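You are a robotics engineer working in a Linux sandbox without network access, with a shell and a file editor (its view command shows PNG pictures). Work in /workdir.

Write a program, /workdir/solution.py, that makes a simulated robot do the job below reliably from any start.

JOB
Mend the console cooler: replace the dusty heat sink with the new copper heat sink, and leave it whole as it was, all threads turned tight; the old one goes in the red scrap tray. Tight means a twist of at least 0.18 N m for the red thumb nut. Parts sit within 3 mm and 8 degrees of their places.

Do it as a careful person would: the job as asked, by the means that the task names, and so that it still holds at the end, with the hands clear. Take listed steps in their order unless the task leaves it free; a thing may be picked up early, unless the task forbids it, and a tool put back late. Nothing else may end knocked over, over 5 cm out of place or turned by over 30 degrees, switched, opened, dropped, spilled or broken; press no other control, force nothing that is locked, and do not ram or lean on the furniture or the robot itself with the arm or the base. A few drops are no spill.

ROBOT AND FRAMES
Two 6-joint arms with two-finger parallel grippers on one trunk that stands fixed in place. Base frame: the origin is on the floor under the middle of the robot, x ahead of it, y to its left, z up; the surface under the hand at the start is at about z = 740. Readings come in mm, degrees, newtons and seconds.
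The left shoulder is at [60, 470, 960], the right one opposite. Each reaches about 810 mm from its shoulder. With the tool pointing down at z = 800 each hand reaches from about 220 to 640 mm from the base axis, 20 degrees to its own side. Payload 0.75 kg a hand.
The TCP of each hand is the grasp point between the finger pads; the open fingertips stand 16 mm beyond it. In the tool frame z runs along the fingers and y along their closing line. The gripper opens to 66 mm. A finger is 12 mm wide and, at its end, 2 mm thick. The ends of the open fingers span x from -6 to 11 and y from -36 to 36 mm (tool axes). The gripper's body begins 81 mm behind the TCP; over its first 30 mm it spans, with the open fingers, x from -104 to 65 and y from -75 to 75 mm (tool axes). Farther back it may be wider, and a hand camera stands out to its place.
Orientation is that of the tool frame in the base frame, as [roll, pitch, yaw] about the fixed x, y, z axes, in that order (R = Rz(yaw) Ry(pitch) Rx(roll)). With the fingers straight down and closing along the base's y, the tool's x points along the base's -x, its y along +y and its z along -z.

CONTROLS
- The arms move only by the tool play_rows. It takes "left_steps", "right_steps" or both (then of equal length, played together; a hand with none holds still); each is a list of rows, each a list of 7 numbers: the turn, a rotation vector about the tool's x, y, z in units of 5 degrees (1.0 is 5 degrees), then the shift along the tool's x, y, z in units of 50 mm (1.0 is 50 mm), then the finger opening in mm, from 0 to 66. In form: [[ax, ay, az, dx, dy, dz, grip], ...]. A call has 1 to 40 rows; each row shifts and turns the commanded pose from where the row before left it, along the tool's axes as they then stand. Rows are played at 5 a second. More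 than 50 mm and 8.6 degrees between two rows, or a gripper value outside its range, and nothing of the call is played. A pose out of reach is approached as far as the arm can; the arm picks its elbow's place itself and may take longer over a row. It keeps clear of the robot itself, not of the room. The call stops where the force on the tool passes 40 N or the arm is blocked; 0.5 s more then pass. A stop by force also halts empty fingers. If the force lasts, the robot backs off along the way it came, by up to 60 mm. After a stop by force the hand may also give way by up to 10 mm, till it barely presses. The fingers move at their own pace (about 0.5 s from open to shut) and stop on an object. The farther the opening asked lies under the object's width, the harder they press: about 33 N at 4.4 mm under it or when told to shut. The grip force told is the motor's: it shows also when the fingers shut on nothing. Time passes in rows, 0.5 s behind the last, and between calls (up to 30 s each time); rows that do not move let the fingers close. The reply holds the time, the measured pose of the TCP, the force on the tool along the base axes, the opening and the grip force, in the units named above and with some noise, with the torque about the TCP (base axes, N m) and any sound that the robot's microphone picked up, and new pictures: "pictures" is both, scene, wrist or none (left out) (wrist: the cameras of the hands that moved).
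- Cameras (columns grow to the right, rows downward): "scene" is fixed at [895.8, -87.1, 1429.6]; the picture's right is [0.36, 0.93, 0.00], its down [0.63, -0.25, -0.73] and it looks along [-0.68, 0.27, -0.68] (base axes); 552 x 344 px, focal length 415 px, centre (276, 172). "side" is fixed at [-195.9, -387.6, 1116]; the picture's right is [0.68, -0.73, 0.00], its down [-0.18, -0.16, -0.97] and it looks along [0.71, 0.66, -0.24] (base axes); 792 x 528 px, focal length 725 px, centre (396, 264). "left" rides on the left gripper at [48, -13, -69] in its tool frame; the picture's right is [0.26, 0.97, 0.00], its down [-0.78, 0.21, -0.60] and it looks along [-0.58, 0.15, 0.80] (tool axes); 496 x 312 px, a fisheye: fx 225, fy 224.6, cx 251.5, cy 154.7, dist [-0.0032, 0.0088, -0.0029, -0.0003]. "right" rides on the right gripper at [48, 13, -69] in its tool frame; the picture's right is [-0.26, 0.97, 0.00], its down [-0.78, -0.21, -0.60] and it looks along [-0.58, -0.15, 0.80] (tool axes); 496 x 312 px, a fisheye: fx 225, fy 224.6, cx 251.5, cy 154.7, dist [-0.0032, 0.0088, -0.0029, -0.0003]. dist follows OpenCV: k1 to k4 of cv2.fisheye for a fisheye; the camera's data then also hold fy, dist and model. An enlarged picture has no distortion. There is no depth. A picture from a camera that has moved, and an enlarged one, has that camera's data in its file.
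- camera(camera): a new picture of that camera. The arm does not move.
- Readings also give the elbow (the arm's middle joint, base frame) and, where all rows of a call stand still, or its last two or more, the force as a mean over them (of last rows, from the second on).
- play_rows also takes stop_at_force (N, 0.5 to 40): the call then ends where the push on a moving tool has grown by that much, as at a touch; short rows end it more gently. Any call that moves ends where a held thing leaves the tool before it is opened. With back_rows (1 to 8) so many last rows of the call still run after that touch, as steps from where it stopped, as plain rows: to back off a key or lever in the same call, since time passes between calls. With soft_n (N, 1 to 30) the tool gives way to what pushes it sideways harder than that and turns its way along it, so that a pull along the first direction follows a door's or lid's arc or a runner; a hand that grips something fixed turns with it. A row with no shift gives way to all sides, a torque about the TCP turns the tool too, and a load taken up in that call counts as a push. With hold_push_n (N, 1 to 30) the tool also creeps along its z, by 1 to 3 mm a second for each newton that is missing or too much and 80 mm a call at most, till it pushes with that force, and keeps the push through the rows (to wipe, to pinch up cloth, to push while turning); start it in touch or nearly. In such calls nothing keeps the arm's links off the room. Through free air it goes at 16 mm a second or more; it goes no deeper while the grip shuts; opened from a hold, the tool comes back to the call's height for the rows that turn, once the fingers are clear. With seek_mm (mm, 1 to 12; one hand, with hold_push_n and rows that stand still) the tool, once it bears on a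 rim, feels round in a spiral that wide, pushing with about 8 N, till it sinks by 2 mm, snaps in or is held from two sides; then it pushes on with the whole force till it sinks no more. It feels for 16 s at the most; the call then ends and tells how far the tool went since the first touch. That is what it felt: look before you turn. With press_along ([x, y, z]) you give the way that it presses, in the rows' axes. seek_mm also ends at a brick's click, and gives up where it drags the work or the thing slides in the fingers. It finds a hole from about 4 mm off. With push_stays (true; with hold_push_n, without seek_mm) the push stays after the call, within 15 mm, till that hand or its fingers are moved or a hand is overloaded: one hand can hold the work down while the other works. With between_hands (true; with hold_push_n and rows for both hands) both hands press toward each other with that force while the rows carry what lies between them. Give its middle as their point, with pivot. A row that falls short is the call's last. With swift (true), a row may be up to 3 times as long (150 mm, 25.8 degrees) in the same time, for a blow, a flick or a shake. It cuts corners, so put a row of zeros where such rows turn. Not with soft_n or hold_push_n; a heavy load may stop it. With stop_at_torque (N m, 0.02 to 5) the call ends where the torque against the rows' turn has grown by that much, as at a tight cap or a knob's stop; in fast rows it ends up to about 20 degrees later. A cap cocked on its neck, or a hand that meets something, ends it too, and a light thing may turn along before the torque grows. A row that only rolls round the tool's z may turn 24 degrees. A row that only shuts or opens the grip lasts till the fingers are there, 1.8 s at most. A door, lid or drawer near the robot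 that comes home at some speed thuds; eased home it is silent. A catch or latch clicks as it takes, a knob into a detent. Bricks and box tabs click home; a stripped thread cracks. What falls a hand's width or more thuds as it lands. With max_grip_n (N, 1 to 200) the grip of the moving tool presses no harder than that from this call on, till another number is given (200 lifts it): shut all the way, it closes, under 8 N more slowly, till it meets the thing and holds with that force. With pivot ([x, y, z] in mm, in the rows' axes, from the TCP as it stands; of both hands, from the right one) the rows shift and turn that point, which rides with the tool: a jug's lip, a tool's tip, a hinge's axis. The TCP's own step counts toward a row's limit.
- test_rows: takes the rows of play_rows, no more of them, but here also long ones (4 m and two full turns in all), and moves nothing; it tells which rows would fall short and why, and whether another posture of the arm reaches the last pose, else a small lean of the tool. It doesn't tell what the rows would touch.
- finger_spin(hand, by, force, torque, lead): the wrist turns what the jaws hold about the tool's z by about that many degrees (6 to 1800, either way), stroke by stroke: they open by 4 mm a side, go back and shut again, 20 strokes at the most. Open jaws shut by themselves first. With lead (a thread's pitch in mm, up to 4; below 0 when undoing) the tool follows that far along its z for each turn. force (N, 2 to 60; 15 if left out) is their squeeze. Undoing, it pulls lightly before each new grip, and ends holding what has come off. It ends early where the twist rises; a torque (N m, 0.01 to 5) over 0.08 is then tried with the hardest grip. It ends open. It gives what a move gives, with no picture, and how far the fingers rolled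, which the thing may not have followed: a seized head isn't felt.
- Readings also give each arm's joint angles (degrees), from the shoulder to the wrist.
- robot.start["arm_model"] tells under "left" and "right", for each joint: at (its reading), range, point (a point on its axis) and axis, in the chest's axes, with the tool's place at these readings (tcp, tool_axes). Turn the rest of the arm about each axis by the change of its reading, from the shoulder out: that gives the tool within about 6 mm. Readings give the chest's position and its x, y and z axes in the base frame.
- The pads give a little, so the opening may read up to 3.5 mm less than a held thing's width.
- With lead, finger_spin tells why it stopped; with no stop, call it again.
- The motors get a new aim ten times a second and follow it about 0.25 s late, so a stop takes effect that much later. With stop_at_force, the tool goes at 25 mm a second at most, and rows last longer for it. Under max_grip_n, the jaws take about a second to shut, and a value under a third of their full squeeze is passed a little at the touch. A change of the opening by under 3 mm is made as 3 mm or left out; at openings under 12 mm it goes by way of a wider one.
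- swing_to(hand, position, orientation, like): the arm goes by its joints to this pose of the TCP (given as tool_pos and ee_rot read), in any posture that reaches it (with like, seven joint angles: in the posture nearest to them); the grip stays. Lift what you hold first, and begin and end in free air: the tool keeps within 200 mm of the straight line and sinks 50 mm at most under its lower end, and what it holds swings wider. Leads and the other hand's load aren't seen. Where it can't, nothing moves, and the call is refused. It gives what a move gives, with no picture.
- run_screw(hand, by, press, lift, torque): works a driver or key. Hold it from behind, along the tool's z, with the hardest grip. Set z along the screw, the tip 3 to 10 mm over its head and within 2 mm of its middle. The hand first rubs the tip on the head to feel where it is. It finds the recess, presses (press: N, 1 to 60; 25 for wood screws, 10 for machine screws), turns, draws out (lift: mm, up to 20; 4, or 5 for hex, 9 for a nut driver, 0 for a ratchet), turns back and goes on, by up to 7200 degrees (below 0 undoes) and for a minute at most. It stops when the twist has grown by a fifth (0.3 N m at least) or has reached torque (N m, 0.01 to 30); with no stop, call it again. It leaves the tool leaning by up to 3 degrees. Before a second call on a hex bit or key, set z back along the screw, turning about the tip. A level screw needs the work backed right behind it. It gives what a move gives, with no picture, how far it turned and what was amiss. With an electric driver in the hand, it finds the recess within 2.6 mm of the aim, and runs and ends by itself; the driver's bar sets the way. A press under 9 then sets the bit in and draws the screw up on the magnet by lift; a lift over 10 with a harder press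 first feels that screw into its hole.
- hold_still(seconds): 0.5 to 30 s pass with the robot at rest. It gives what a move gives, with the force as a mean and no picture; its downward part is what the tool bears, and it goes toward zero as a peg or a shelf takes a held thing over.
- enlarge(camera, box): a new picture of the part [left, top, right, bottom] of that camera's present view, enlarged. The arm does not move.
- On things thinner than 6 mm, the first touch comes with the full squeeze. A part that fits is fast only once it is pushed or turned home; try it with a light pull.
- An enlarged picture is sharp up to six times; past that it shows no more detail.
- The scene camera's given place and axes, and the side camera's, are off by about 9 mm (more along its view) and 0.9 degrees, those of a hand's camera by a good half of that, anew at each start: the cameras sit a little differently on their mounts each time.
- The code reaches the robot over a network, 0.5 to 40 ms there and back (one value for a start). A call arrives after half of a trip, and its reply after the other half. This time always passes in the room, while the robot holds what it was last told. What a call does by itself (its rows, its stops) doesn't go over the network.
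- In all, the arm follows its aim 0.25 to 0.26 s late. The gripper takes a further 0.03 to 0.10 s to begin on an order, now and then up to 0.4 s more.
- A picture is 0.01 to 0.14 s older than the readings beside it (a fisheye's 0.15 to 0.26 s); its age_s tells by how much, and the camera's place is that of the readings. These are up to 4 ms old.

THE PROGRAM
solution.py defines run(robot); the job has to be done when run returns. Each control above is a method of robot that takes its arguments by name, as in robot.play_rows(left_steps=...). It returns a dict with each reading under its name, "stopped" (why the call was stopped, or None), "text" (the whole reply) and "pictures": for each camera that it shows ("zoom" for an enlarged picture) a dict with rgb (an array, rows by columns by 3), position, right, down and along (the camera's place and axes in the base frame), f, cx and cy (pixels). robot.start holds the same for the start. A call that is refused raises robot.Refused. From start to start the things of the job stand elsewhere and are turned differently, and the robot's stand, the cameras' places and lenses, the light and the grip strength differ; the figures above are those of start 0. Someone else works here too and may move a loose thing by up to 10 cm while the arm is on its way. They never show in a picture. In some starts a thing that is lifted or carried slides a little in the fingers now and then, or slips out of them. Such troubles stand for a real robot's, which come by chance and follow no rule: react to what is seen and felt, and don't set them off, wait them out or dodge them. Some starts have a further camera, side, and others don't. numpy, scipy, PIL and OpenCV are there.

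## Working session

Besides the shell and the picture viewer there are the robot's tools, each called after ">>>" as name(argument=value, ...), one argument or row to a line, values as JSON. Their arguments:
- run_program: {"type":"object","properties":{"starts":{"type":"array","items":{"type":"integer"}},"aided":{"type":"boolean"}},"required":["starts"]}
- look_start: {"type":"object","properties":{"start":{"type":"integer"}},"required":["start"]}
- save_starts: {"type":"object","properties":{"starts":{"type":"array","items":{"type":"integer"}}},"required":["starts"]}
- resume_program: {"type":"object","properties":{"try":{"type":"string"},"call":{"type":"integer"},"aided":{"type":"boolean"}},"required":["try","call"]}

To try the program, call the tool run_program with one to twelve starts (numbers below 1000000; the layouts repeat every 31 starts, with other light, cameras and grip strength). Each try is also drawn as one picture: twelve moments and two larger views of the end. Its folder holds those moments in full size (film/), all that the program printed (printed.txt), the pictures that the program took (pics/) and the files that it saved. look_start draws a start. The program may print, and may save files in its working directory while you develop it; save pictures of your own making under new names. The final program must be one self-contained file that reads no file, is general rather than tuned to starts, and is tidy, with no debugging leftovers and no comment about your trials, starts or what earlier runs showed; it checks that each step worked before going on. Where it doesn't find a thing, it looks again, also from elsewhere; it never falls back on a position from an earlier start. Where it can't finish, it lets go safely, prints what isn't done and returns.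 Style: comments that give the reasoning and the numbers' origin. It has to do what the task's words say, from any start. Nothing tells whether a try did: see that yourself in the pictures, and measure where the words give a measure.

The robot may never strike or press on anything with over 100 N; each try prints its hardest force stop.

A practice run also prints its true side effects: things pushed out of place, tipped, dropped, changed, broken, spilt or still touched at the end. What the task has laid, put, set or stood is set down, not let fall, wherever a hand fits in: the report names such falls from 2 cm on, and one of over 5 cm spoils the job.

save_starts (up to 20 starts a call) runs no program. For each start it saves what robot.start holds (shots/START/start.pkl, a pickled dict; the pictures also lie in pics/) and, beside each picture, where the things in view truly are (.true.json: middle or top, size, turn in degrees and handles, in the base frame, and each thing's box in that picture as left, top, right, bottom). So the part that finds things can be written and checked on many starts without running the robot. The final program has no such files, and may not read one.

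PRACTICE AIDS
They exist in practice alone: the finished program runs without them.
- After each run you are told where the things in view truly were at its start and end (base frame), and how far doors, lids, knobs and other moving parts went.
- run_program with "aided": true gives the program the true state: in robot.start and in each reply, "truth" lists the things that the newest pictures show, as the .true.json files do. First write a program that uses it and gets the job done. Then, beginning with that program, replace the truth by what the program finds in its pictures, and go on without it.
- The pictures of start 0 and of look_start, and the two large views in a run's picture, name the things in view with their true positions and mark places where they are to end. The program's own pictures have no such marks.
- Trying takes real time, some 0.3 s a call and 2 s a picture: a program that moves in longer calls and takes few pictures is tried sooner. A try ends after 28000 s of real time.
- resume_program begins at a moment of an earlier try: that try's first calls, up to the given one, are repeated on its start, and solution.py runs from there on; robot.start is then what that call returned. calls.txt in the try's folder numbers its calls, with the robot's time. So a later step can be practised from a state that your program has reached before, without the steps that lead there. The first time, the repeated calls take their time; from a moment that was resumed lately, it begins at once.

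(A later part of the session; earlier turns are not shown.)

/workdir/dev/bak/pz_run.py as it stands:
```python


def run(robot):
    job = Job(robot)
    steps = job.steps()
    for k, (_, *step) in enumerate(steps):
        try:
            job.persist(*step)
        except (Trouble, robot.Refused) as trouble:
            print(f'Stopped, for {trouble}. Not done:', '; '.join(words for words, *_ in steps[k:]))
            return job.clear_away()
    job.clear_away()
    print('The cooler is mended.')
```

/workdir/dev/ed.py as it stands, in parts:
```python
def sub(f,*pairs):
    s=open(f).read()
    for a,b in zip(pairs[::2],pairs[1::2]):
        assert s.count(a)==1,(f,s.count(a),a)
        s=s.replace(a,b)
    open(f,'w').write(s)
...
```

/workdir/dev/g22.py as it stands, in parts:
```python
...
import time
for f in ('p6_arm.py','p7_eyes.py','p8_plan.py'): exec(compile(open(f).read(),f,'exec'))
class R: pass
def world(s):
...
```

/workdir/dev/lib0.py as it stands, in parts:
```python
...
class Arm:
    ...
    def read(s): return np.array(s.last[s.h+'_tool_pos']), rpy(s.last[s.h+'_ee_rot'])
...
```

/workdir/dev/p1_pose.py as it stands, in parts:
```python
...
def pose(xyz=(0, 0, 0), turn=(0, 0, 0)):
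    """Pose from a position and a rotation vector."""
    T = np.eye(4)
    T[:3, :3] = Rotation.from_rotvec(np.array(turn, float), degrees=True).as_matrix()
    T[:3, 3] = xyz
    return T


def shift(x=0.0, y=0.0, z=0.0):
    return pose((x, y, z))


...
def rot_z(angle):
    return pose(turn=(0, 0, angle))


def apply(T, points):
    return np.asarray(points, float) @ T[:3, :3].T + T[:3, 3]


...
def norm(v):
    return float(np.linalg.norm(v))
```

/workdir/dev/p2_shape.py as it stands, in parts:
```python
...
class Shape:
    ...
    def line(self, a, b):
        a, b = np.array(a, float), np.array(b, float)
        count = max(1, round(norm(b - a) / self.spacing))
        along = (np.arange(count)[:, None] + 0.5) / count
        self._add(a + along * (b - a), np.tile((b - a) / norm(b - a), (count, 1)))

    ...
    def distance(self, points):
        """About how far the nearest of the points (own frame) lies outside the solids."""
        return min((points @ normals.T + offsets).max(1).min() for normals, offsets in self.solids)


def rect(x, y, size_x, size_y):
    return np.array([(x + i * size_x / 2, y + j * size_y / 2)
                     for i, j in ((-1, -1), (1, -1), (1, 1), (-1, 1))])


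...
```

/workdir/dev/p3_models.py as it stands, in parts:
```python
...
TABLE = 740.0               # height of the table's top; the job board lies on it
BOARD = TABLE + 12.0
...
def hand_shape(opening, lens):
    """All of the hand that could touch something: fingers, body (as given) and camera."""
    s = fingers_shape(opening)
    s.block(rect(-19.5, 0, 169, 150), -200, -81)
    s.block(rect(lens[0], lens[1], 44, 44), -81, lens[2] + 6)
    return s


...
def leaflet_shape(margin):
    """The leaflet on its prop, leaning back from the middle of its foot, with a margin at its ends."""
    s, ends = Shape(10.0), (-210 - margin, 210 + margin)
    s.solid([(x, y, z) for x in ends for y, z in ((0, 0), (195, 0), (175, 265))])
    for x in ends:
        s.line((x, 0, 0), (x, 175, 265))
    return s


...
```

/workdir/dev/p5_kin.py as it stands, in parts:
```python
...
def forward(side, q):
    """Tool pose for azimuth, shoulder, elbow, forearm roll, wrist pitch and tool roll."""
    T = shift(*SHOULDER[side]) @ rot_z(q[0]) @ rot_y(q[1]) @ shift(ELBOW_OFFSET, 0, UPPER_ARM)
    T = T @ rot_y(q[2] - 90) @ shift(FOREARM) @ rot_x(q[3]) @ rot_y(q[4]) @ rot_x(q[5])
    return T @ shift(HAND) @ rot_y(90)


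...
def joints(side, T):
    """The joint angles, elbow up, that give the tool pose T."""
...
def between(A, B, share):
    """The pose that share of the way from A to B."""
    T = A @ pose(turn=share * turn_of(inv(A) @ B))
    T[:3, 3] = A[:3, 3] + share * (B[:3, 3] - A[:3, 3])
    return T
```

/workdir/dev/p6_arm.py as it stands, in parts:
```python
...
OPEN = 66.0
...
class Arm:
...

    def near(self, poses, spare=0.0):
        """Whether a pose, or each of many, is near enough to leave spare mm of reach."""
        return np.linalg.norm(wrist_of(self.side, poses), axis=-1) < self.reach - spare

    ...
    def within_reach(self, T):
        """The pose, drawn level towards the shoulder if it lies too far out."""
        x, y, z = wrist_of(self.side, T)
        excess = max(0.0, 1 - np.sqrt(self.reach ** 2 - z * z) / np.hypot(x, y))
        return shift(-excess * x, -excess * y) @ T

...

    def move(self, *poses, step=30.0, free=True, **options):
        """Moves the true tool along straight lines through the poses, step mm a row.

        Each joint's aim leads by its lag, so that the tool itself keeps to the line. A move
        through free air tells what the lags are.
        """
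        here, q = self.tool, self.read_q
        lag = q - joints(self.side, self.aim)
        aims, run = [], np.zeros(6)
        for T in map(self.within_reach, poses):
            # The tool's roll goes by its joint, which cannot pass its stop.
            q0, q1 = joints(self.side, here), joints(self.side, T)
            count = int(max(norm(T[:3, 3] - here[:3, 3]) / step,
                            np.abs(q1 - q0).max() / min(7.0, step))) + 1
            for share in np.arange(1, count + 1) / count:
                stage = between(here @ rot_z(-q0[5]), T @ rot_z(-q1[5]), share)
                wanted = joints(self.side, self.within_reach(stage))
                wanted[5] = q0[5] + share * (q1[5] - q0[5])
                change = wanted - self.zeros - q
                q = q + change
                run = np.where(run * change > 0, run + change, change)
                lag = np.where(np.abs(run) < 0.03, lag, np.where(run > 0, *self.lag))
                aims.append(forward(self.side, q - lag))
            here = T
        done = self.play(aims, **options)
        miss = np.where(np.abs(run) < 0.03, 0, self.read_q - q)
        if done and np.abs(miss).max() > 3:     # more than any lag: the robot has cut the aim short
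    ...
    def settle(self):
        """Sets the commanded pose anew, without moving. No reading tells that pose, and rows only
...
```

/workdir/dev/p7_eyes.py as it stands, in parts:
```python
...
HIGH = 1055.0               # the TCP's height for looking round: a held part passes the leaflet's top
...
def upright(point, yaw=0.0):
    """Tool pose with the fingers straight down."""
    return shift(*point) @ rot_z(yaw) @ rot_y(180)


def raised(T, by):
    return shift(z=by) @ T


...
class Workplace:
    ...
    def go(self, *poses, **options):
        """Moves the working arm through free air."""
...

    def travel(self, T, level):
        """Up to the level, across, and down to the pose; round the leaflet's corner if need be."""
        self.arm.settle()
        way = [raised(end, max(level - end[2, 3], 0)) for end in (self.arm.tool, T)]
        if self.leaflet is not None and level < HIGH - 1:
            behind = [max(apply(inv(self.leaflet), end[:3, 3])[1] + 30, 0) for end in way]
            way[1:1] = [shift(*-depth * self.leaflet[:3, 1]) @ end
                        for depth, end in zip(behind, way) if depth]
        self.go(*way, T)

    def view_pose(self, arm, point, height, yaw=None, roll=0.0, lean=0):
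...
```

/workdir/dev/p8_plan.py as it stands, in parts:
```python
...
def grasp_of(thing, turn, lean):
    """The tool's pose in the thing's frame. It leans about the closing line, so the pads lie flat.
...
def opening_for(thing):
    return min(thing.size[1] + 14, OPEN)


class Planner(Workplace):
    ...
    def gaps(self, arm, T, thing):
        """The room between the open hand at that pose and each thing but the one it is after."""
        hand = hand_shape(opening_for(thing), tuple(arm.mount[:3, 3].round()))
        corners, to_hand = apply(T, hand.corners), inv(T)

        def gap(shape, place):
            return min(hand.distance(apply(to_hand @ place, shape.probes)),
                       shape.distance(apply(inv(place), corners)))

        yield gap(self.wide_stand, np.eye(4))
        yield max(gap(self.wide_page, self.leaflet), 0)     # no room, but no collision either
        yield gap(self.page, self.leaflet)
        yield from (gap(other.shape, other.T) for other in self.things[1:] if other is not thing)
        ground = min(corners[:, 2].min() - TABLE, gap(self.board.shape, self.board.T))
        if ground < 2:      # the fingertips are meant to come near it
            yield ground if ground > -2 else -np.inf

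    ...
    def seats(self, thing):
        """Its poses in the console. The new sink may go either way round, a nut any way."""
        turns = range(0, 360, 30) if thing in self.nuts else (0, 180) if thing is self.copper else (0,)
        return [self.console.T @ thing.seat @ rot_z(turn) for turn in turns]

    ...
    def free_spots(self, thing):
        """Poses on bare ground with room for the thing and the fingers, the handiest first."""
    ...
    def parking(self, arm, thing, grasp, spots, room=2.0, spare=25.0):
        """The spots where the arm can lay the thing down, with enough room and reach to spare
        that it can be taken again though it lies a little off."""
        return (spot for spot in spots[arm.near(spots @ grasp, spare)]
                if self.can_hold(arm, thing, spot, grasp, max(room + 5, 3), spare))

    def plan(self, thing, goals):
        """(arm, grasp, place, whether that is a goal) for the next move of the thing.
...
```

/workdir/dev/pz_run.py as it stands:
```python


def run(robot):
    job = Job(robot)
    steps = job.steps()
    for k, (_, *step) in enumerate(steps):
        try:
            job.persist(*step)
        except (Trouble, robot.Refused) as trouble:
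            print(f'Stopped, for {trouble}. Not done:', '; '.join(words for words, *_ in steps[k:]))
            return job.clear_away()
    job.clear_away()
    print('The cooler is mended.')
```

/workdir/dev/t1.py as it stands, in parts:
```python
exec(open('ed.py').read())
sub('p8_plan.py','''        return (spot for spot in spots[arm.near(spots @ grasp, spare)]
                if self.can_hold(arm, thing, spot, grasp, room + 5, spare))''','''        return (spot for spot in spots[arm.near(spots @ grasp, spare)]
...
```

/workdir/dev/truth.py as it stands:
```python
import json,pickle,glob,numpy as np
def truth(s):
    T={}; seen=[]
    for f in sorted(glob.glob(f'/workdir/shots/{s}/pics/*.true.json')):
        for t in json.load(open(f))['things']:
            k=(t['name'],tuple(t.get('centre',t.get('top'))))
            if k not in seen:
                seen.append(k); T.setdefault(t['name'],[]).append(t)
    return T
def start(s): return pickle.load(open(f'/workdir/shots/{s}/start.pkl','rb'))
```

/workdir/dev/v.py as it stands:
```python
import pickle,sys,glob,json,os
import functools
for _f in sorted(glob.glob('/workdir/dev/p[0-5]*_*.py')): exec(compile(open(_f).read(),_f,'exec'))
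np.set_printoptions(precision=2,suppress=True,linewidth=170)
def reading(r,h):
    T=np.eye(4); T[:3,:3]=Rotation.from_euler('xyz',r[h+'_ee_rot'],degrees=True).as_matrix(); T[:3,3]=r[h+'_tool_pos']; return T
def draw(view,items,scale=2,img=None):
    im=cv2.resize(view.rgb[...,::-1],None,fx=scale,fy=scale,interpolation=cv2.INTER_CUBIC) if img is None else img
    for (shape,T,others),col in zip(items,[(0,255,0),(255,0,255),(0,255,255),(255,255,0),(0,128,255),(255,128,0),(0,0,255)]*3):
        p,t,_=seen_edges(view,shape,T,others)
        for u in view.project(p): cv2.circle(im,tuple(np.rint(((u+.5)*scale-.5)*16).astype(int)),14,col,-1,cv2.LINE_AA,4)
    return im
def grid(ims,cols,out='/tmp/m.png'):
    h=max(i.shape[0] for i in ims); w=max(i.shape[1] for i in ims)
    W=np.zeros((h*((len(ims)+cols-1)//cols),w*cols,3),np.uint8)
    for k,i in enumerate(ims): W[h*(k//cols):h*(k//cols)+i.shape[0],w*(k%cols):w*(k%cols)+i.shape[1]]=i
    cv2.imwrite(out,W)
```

View /tmp/m.png

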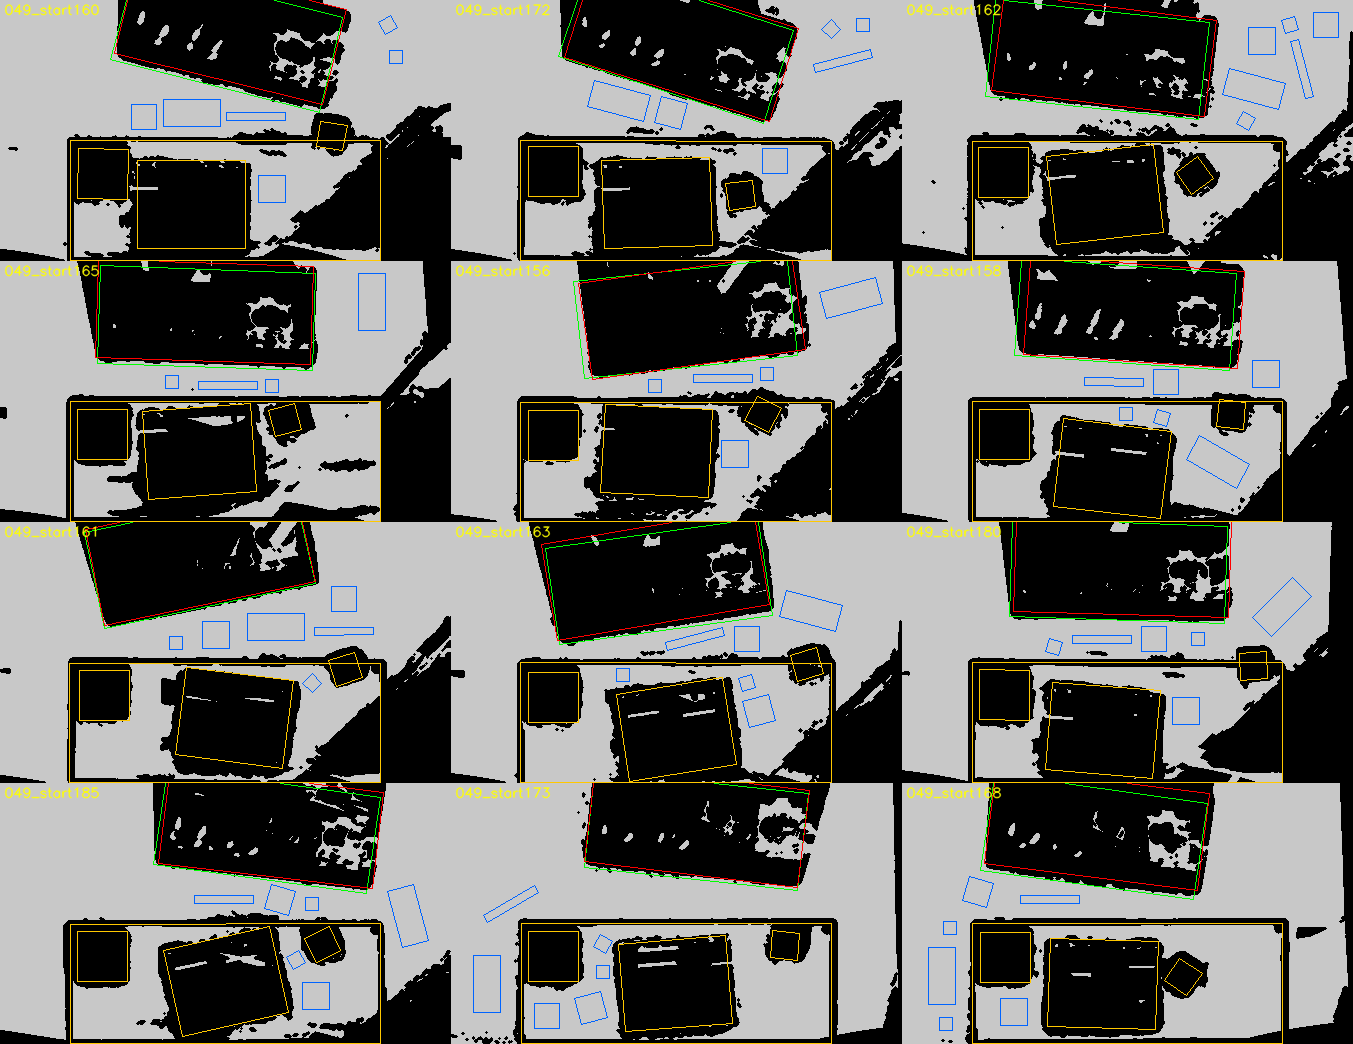

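```bash
cd /workdir/dev; mkdir -p bak2; cp p*.py bak2/; cat ed.py; cat > /tmp/e.py <<'EOF'
exec(open('ed.py').read())
sub('p6_arm.py','''    def move(self, *poses, step=30.0, free=True, **options):
''','''    def line(self, A, B, step=30.0):
        """The true joint angles along the straight line between two poses, step mm apart at most.
        The tool's roll goes by its joint, which cannot pass its stop."""
        q0, q1 = joints(self.side, A), joints(self.side, B)
        count = int(max(norm(B[:3, 3] - A[:3, 3]) / step, np.abs(q1 - q0).max() / min(7.0, step))) + 1
        for share in np.arange(1, count + 1) / count:
            stage = between(A @ rot_z(-q0[5]), B @ rot_z(-q1[5]), share)
            yield np.r_[joints(self.side, self.within_reach(stage))[:5], q0[5] + share * (q1[5] - q0[5])]

    def move(self, *poses, step=30.0, free=True, **options):
''')
sub('p6_arm.py','''            # The tool's roll goes by its joint, which cannot pass its stop.
            q0, q1 = joints(self.side, here), joints(self.side, T)
            count = int(max(norm(T[:3, 3] - here[:3, 3]) / step,
                            np.abs(q1 - q0).max() / min(7.0, step))) + 1
            for share in np.arange(1, count + 1) / count:
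                stage = between(here @ rot_z(-q0[5]), T @ rot_z(-q1[5]), share)
                wanted = joints(self.side, self.within_reach(stage))
                wanted[5] = q0[5] + share * (q1[5] - q0[5])
                change''','''            for wanted in self.line(here, T, step):
                change''')
sub('p2_shape.py','''def rect(x, y, size_x, size_y):''','''def room_between(shape, T, other, place):
    """About how far apart the two shapes are, each at its pose."""
    return min(shape.distance(apply(inv(T) @ place, other.probes)),
               other.distance(apply(inv(place) @ T, shape.corners)))


def rect(x, y, size_x, size_y):''')
sub('p3_models.py','''        s.line((x, 0, 0), (x, 175, 265))
''','''        s.line((x, 0, 0), (x, 175, 265))
    s.line(*((x, 175, 265) for x in ends))
''')
sub('p7_eyes.py','''    def travel(self, T, level):
        """Up to the level, across, and down to the pose; round the leaflet's corner if need be."""
        self.arm.settle()
        way = [raised(end, max(level - end[2, 3], 0)) for end in (self.arm.tool, T)]
        if self.leaflet is not None and level < HIGH - 1:
            behind = [max(apply(inv(self.leaflet), end[:3, 3])[1] + 30, 0) for end in way]
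            way[1:1] = [shift(*-depth * self.leaflet[:3, 1]) @ end
                        for depth, end in zip(behind, way) if depth]
        self.go(*way, T)
''','''    def passes(self, A, B):
        """Whether, between the poses, the hand and what it holds keep clear of the leaflet and the
        stand. At full speed the arm strays from its line by about 15 mm."""
        arm = self.arm
        movers = [(arm.hand(OPEN), np.eye(4))] + ([(self.held.shape, self.in_hand)] if self.held else [])
        fixed = [(self.wide_stand, np.eye(4)), (self.wide_page, self.leaflet)]
        return all(room_between(shape, forward(arm.side, q) @ offset, other, place) > 15
                   for q in arm.line(arm.within_reach(A), arm.within_reach(B))
                   for shape, offset in movers for other, place in fixed if place is not None)

    def travel(self, T, level):
        """Up to the level, across, and down to the pose; with a higher crossing where that is needed.
        Neither the leaflet nor the stand's top overhangs, so straight up and down is always free."""
        self.arm.settle()
        ends = over = [raised(end, max(level - end[2, 3], 0)) for end in (self.arm.tool, T)]
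        while level < HIGH and not self.passes(*over):
            level += 30
            over = [raised(end, max(level - end[2, 3], 0)) for end in ends]
        self.go(ends[0], *([] if over is ends else over), ends[1], T)
''')
sub('p6_arm.py','''    def near(self, poses, spare=0.0):''','''    def hand(self, opening):
        return hand_shape(opening, tuple(self.mount[:3, 3].round()))

    def near(self, poses, spare=0.0):''')
sub('p8_plan.py','''        hand = hand_shape(opening_for(thing), tuple(arm.mount[:3, 3].round()))
        corners, to_hand = apply(T, hand.corners), inv(T)

        def gap(shape, place):
            return min(hand.distance(apply(to_hand @ place, shape.probes)),
                       shape.distance(apply(inv(place), corners)))

''','''        hand = arm.hand(opening_for(thing))
        gap = functools.partial(room_between, hand, T)
''')
sub('p8_plan.py','''min(corners[:, 2].min() - TABLE''','''min(apply(T, hand.corners)[:, 2].min() - TABLE''')
EOF
python3 /tmp/e.py; sed -n 20,34p p8_plan.py; cat x_dbg.py e9.py mk.sh
```

```text
def sub(f,*pairs):
    s=open(f).read()
    for a,b in zip(pairs[::2],pairs[1::2]):
        assert s.count(a)==1,(f,s.count(a),a)
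        s=s.replace(a,b)
    open(f,'w').write(s)
def cut(f,a,b,new):
    s=open(f).read(); i=s.index(a); j=s.index(b,i) if b else len(s)
    open(f,'w').write(s[:i]+new+s[j:])


class Planner(Workplace):
    least_room = -2.0       # what the present plan may shrink to, once things are seen from near

    def gaps(self, arm, T, thing):
        """The room between the open hand at that pose and each thing but the one it is after."""
        hand = arm.hand(opening_for(thing))
        gap = functools.partial(room_between, hand, T)
        yield gap(self.wide_stand, np.eye(4))
        yield max(gap(self.wide_page, self.leaflet), 0)     # no room, but no collision either
        yield gap(self.page, self.leaflet)
        yield from (gap(other.shape, other.T) for other in self.things[1:] if other is not thing)
        ground = min(apply(T, hand.corners)[:, 2].min() - TABLE, gap(self.board.shape, self.board.T))
        if ground < 2:      # the fingertips are meant to come near it

# ---- development only: logging round the real classes ----
import pickle, time, traceback
np.set_printoptions(precision=2, suppress=True, linewidth=170)
LOG=[]; TRUTH={}; PICS=[]; FITS=[]; NOW=[0]
class Spy:
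    def __init__(s,robot): s.r=robot; s.start=robot.start; s.Refused=robot.Refused; s.n=0; s.keep(robot.start)
    def keep(s,out):
        NOW[0]=out.get('time',NOW[0])
        if out.get('truth'): TRUTH['now']=out['truth']
    def __getattr__(s,n):
        f=getattr(s.r,n)
        def g(**k):
            w0=time.time(); out=f(**k); s.keep(out); s.n+=1
            LOG.append(dict(wall=time.time()-w0,call=n,args=k,out={a:b for a,b in out.items() if a!='pictures'}))
            if out.get('pictures'): PICS.append((len(LOG),list(out['pictures'].values())[0]))
            extra=[l for l in out.get('text','').split('\n') if l and not l.startswith(('left_','right_','chest','time','left joints allow','right joints allow')) and n not in('enlarge','camera')]
            extra=[e for e in extra if 'joints allow' not in e and not e.startswith(('stops so far','stopped in'))]
            if extra or out.get('stopped'): say('   TEXT',out.get('stopped'),extra)
            return out
        return g
TXT=[]
def say(*a): TXT.append(' '.join(map(str,('%4d %5.0f'%(len(LOG),NOW[0]),)+a)))
_fs=fit_shape
def fit_shape(view,shape,guess,frame,sigma,others=()):
    f=_fs(view,shape,guess,frame,sigma,others); f.dbg=(view,shape,f.T.copy(),others); RECENT.append(f); del RECENT[:-30]; return f
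RECENT=[]
def note_fit(name,f,W):
    view,shape,T,others=f.dbg
    px=view.project(seen_edges(view,shape,T,others)[0]) if f.count else np.zeros((0,2))
    k=[i for i,(n,p) in enumerate(PICS) if p['rgb'] is view.raw][-1]
    FITS.append(dict(pic=k,name=name,share=f.share,px=px.astype(np.float32),T=T,pose=getattr(view,'pose',None),mount=W.arm.mount,opening=W.arm.opening)); return k
_vi=View.__init__
def _init(s,p): _vi(s,p); s.raw=p['rgb']
View.__init__=_init
_fit=Workplace.fit
def fit_(W,view,thing,guesses,sigma):
    f=_fit(W,view,thing,guesses,sigma); f.dbg=(view,thing.shape,inv(view.pose)@f.T,RECENT[-1].dbg[3]); k=note_fit(thing.name,f,W)
    say('  fit p%d'%k,thing.name,'%.2f'%f.share,f.count,'moved',six(inv(guesses[0])@f.T).round(1)); return f
Workplace.fit=fit_
_cand=Workplace.candidates
def cand_(W,view,thing,*a):
    c=_cand(W,view,thing,*a); say('  cand p%d'%(len(PICS)-1),thing.name,[('%.2f'%s,int(T[0,3]),int(T[1,3])) for s,T in c]); return c
Workplace.candidates=cand_
_cal=Workplace.calibrate
def cal_(W):
    try: _cal(W)
    finally: say('calibrated',W.arm.side,W.arm.zeros,W.arm.mount[:3,3],'console',W.console.T[:3,3],'%.1f'%yaw_of(W.console.T))
Workplace.calibrate=cal_
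_sh=Workplace.see_held
def sh_(W,view):
    before=W.in_hand
    RECENT.clear()
    try: return _sh(W,view)
    finally:
        f=max(RECENT,key=lambda f:f.share); k=note_fit('held',f,W)
        say('  held p%d'%k,W.held.name,'%.2f'%f.share,f.count,'moved',six(inv(before)@W.in_hand).round(1))
Workplace.see_held=sh_
_low=Job.lower
def low_(W,T,hs,*b):
    n=len(LOG); o=_low(W,T,hs,*b); a=W.arm; rows=[]
    for l,h in zip(LOG[n:],hs):
        r=l['out']; R=shift(*r[a.side+'_tool_pos']); R[:3,:3]=Rotation.from_euler('xyz',r[a.side+'_ee_rot'],degrees=True).as_matrix()
        d=forward(a.side,joints(a.side,R)+a.zeros)[:3,3]-T[:3,3]; rows.append('%g:%.1f(%.1f,%.1f)%.0f'%(h,d[2],d[0],d[1],r[a.side+'_force'][2]))
    say('  lower',None if o is None else '%.1f'%o,' '.join(rows)); return o
Job.lower=low_
_plan=Planner.plan
def plan_(W,t,g):
    o=_plan(W,t,g); say('  plan',t.name,o[0].side,'lean %.0f'%(180-tilt_of(o[1])),o[2][:3,3].round(),'%.0f'%yaw_of(o[2]),o[3]); return o
Planner.plan=plan_
_sn=Job.see_nut
def sn_(W,n,*a):
    r=_sn(W,n,*a); say('  rise %.1f -> %.1f'%(r,W.rise_of(n))); return r
Job.see_nut=sn_
def dump(W):
    open('log.txt','w').write('\n'.join(TXT)+'\n')
    for n,p in PICS: p['rgb']=cv2.imencode('.jpg',np.asarray(p['rgb']),[1,97,cv2.IMWRITE_JPEG_SAMPLING_FACTOR,cv2.IMWRITE_JPEG_SAMPLING_FACTOR_444])[1]
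    pickle.dump(dict(log=LOG,pics=PICS,fits=FITS,bare=W.bare,things={t.name:t.T for t in W.things}),open('log.pkl','wb'))
_pl=Arm.play
def pl_(a,aims,**k):
    r=_pl(a,aims,**k)
    if 'max_grip_n' in k: say('  grip %.1f'%a.opening,a.reply[a.side+'_gripper_force'],a.reply[a.side+'_force'],a.tool[:3,3].round(1))
    elif a.grip==0 and len(aims)>8 and abs(a.read_q[5])>160 or 'stop_at_torque' in k: say('  rolled to %.0f'%a.read_q[5],a.opening,a.reply[a.side+'_wrist_torque'],a.reply[a.side+'_force'],a.tool[:3,3].round(1))
    return r
Arm.play=pl_
_go=Job.go
def go_(W,*p,**k):
    try: _go(W,*p,**k)
    finally:
        if k.get('free') is False: say('  lift miss',(W.arm.tool-p[-1])[:3,3].round(1),W.arm.reply[W.arm.side+'_force'],W.arm.opening)
Job.go=go_

_rec=Job.recover
def rec_(W,t):
    say('RECOVER',t,'|',truth_line()); return _rec(W,t)
Job.recover=rec_
def truth_line():
    t=TRUTH.get('now') or []; t=t['things'] if isinstance(t,dict) else t
    return '; '.join('%s %d %d %d y%d t%d'%(x['name'].split()[-1] if 'sink' not in x['name'] else x['name'][:6],*x['centre'],x['yaw'],x['tilt']) for x in t if 'centre' in x and 'leaflet' not in x['name'] and 'board' not in x['name'])
TW=[]
_tw=Arm.twist.fget
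def tw_(a):
    r=_tw(a); TW.append('%.0f:%.2f'%(a.read_q[5],r)); return r
Arm.twist=property(tw_)
_tu=Job.twist_up
def tu_(W,n,*a):
    try: return _tu(W,n,*a)
    finally: say('  twist',n.name,*TW); TW.clear()
Job.twist_up=tu_
RESUME=None
#RESUME#
def state(W): return dict(things=[(t.T,t.seated,t.spot) for t in W.things],arms=[(a.zeros,a.mount,a.lag,a.aim,a.grip,a.calibrated) for a in W.arms],arm=W.arms.index(W.arm),bare=W.bare,leaflet=W.leaflet)
def restore(W,s):
    for t,v in zip(W.things,s['things']): t.T,t.seated,t.spot=v
    for a,v in zip(W.arms,s['arms']): a.zeros,a.mount,a.lag,a.aim,a.grip,a.calibrated=v; a.reach=reach_of(a.zeros[2])
    W.arm=W.arms[s['arm']]; W.bare=s['bare']; W.leaflet=s['leaflet']
def run(robot):
    import zlib,base64
    robot=Spy(robot); t0=time.process_time(); first=None; n0=0
    if RESUME:
        first,n0,s,pics=pickle.loads(zlib.decompress(base64.b64decode(RESUME)))
        robot.start=dict(robot.start,pictures={k:dict(p,rgb=np.zeros(p['rgb'],np.uint8)) for k,p in pics.items()})
    S={'pics':{k:dict(p,rgb=np.asarray(p['rgb']).shape) for k,p in robot.start['pictures'].items()}}
    W=Job(robot)
    if RESUME: restore(W,s)
    try:
        for name,*step in W.steps():
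            if first and name!=first: continue
            first=None
            if W.arm: S[name]=(n0+len(LOG),pickle.loads(pickle.dumps(state(W))))
            say('STEP',name); W.persist(*step)
        W.clear_away(); print('done')
    except Exception: print(name); print(traceback.format_exc()[-300:]); say(traceback.format_exc())
    finally: dump(W); pickle.dump(S,open('states.pkl','wb')); print('cpu',time.process_time()-t0)
#!/bin/bash
# mk.sh files... : concatenates the solution's pieces and the extra files
cd /workdir/dev; cat $(LC_ALL=C ls p[0-9]*_*.py) pz_run.py "$@" > ../solution.py; python3 -m py_compile ../solution.py && wc -l ../solution.py
```

```bash
cd /workdir/dev; cat > /tmp/e.py <<'EOF'
exec(open('ed.py').read())
sub('p7_eyes.py','''        """Up to the level, across, and down to the pose; with a higher crossing where that is needed.
        Neither the leaflet nor the stand's top overhangs, so straight up and down is always free."""
''','''        """Up to the level, across, and down to the pose. Where the leaflet or the stand is in the way,
        the hand crosses that much higher."""
''')
EOF
python3 /tmp/e.py
cat > g34.py <<'EOF'
"offline: how high the travels have to cross"
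from g22 import *
CARRY=BOARD+122
def lvl(W,A,B,level):
    l0=level; ends=over=[raised(e,max(level-e[2,3],0)) for e in (A,B)]
    while level<HIGH and not W.passes(*over):
        level+=30; over=[raised(e,max(level-e[2,3],0)) for e in ends]
    return '%d%s'%((level-l0)/30,'' if W.passes(*over) else 'X')
for s in map(int,sys.argv[1:] or range(31)):
    W=world(s); t0=time.time(); o=[]; here=upright(W.console.T[:3,3]+(0,0,140))
    for t in (W.collar,W.dusty,W.bar,W.fan,*W.nuts):
        t.spot=next(W.parking(W.arm,t,grasp_of(t,0,0),W.free_spots(t)),None)
    for t,goals in [*((t,None) for t in (*W.nuts,W.bar,W.fan,W.collar)),(W.dusty,W.tray_places),*((t,lambda t=t:W.seats(t)) for t in (W.copper,W.collar,W.fan,W.bar,*W.nuts))]:
        for k in range(3):
            arm,g,P,fin=W.plan(t,goals() if goals else None); W.arm=arm; arm.calibrated=True
            A=raised(t.T@g,50); a=lvl(W,here,A,CARRY+19)
            W.held,W.in_hand=t,inv(g); here=raised(P@g,60); b=lvl(W,A,here,CARRY+(P@g)[2,3]-P[2,3]); W.held=None
            o.append(a+'/'+b); t.T=P; t.seated=False
            if fin: break
    print(s,' '.join(o),'%.0fs'%(time.time()-t0),flush=True)
EOF
python3 g34.py $(seq 0 15) > /tmp/a.txt 2>&1 & python3 g34.py $(seq 16 30) > /tmp/b.txt 2>&1; wait; cat /tmp/a.txt /tmp/b.txt
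```

```text
0 0/0 0/0 0/0 0/0 0/0 0/0 0/0 0/0 0/0 0/0 0/0 0/0 7s
1 0/0 0/0 0/0 0/0 0/2 2/0 0/0 2/2 0/0 0/0 0/0 0/0 7s
2 0/0 0/0 0/0 0/0 0/0 0/0 0/0 0/0 0/0 0/0 0/0 0/0 8s
3 0/0 0/0 0/0 0/0 0/0 0/0 3/3 0/0 0/0 0/0 0/0 0/0 0/0 9s
4 0/0 0/0 0/0 0/0 0/0 0/0 0/0 0/0 0/0 0/0 0/0 0/0 7s
5 0/0 0/0 0/0 0/2 2/0 0/0 0/0 0/0 2/2 0/0 0/0 0/0 8s
6 0/0 0/0 0/0 0/0 0/0 0/0 0/0 0/0 0/0 0/0 0/0 0/0 7s
7 0/0 0/2 3/0 0/2 2/1 1/0 0/0 1/1 2/2 0/0 0/0 3/2 7s
8 0/0 0/0 0/0 0/0 0/0 0/0 0/0 0/0 0/0 0/0 0/0 0/0 7s
9 0/0 0/0 0/0 0/0 0/0 0/0 0/0 0/0 0/0 0/0 0/0 2/1 7s
10 0/0 0/2 2/0 0/0 0/4 3/0 0/0 3/4 0/0 0/0 0/0 2/3 9s
11 0/0 0/0 0/0 0/0 0/0 0/0 0/0 0/0 0/0 0/0 0/0 0/0 7s
12 0/0 0/0 0/0 0/0 0/0 0/0 0/0 0/0 0/0 0/0 0/0 0/0 7s
13 0/0 0/0 0/0 0/0 0/0 0/0 0/0 0/0 0/0 0/0 0/0 0/0 7s
14 0/0 0/0 0/0 0/0 0/0 0/0 0/0 0/0 0/0 0/0 0/0 0/0 7s
15 0/0 0/0 0/0 0/0 0/0 0/0 0/0 0/0 0/0 0/0 0/0 0/0 7s
16 0/0 0/0 0/0 0/0 0/0 0/0 0/0 0/0 0/0 0/0 0/0 0/0 7s
17 0/0 0/0 0/3 3/5 5/0 0/0 0/0 0/0 5/5 3/3 0/0 0/0 23s
18 0/0 0/0 0/0 0/0 0/0 0/0 0/0 0/0 0/0 0/0 0/0 0/0 7s
19 0/0 0/0 0/0 0/0 0/0 0/0 0/0 0/0 0/0 0/0 0/0 0/0 7s
20 0/0 0/0 0/0 0/0 0/0 0/0 0/0 0/0 0/0 0/0 0/0 0/0 7s
21 0/0 0/0 0/0 0/0 0/0 0/0 0/0 0/0 0/0 0/0 0/0 0/0 7s
22 0/0 0/0 0/0 0/0 0/0 0/0 0/0 0/0 0/0 0/0 0/0 0/0 7s
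23 0/0 0/0 0/0 0/0 0/0 0/0 0/0 0/0 0/0 0/0 0/0 0/0 8s
24 0/0 0/0 0/0 0/0 0/0 0/0 0/0 0/0 0/0 0/0 0/0 0/0 8s
25 0/0 0/0 0/0 0/0 0/0 0/0 0/0 0/0 0/0 0/0 0/0 0/0 7s
26 0/0 0/0 0/0 0/0 0/0 0/0 0/0 0/0 0/0 0/0 0/0 0/0 7s
27 0/0 0/0 0/0 0/0 0/0 0/0 0/0 0/0 0/0 0/0 0/0 0/0 7s
28 0/0 0/0 0/0 0/0 0/0 0/0 0/0 0/0 0/0 0/0 0/0 0/0 7s
29 0/0 0/0 0/0 0/0 0/0 0/0 0/0 0/0 0/0 0/0 0/0 0/0 7s
30 0/0 0/0 0/0 0/0 0/0 0/0 0/0 0/0 0/0 0/0 0/0 0/0 0/0 9s
```

```bash
cd /workdir/dev; ./mk.sh x_dbg.py e9.py
```

```text
2056 ../solution.py
```

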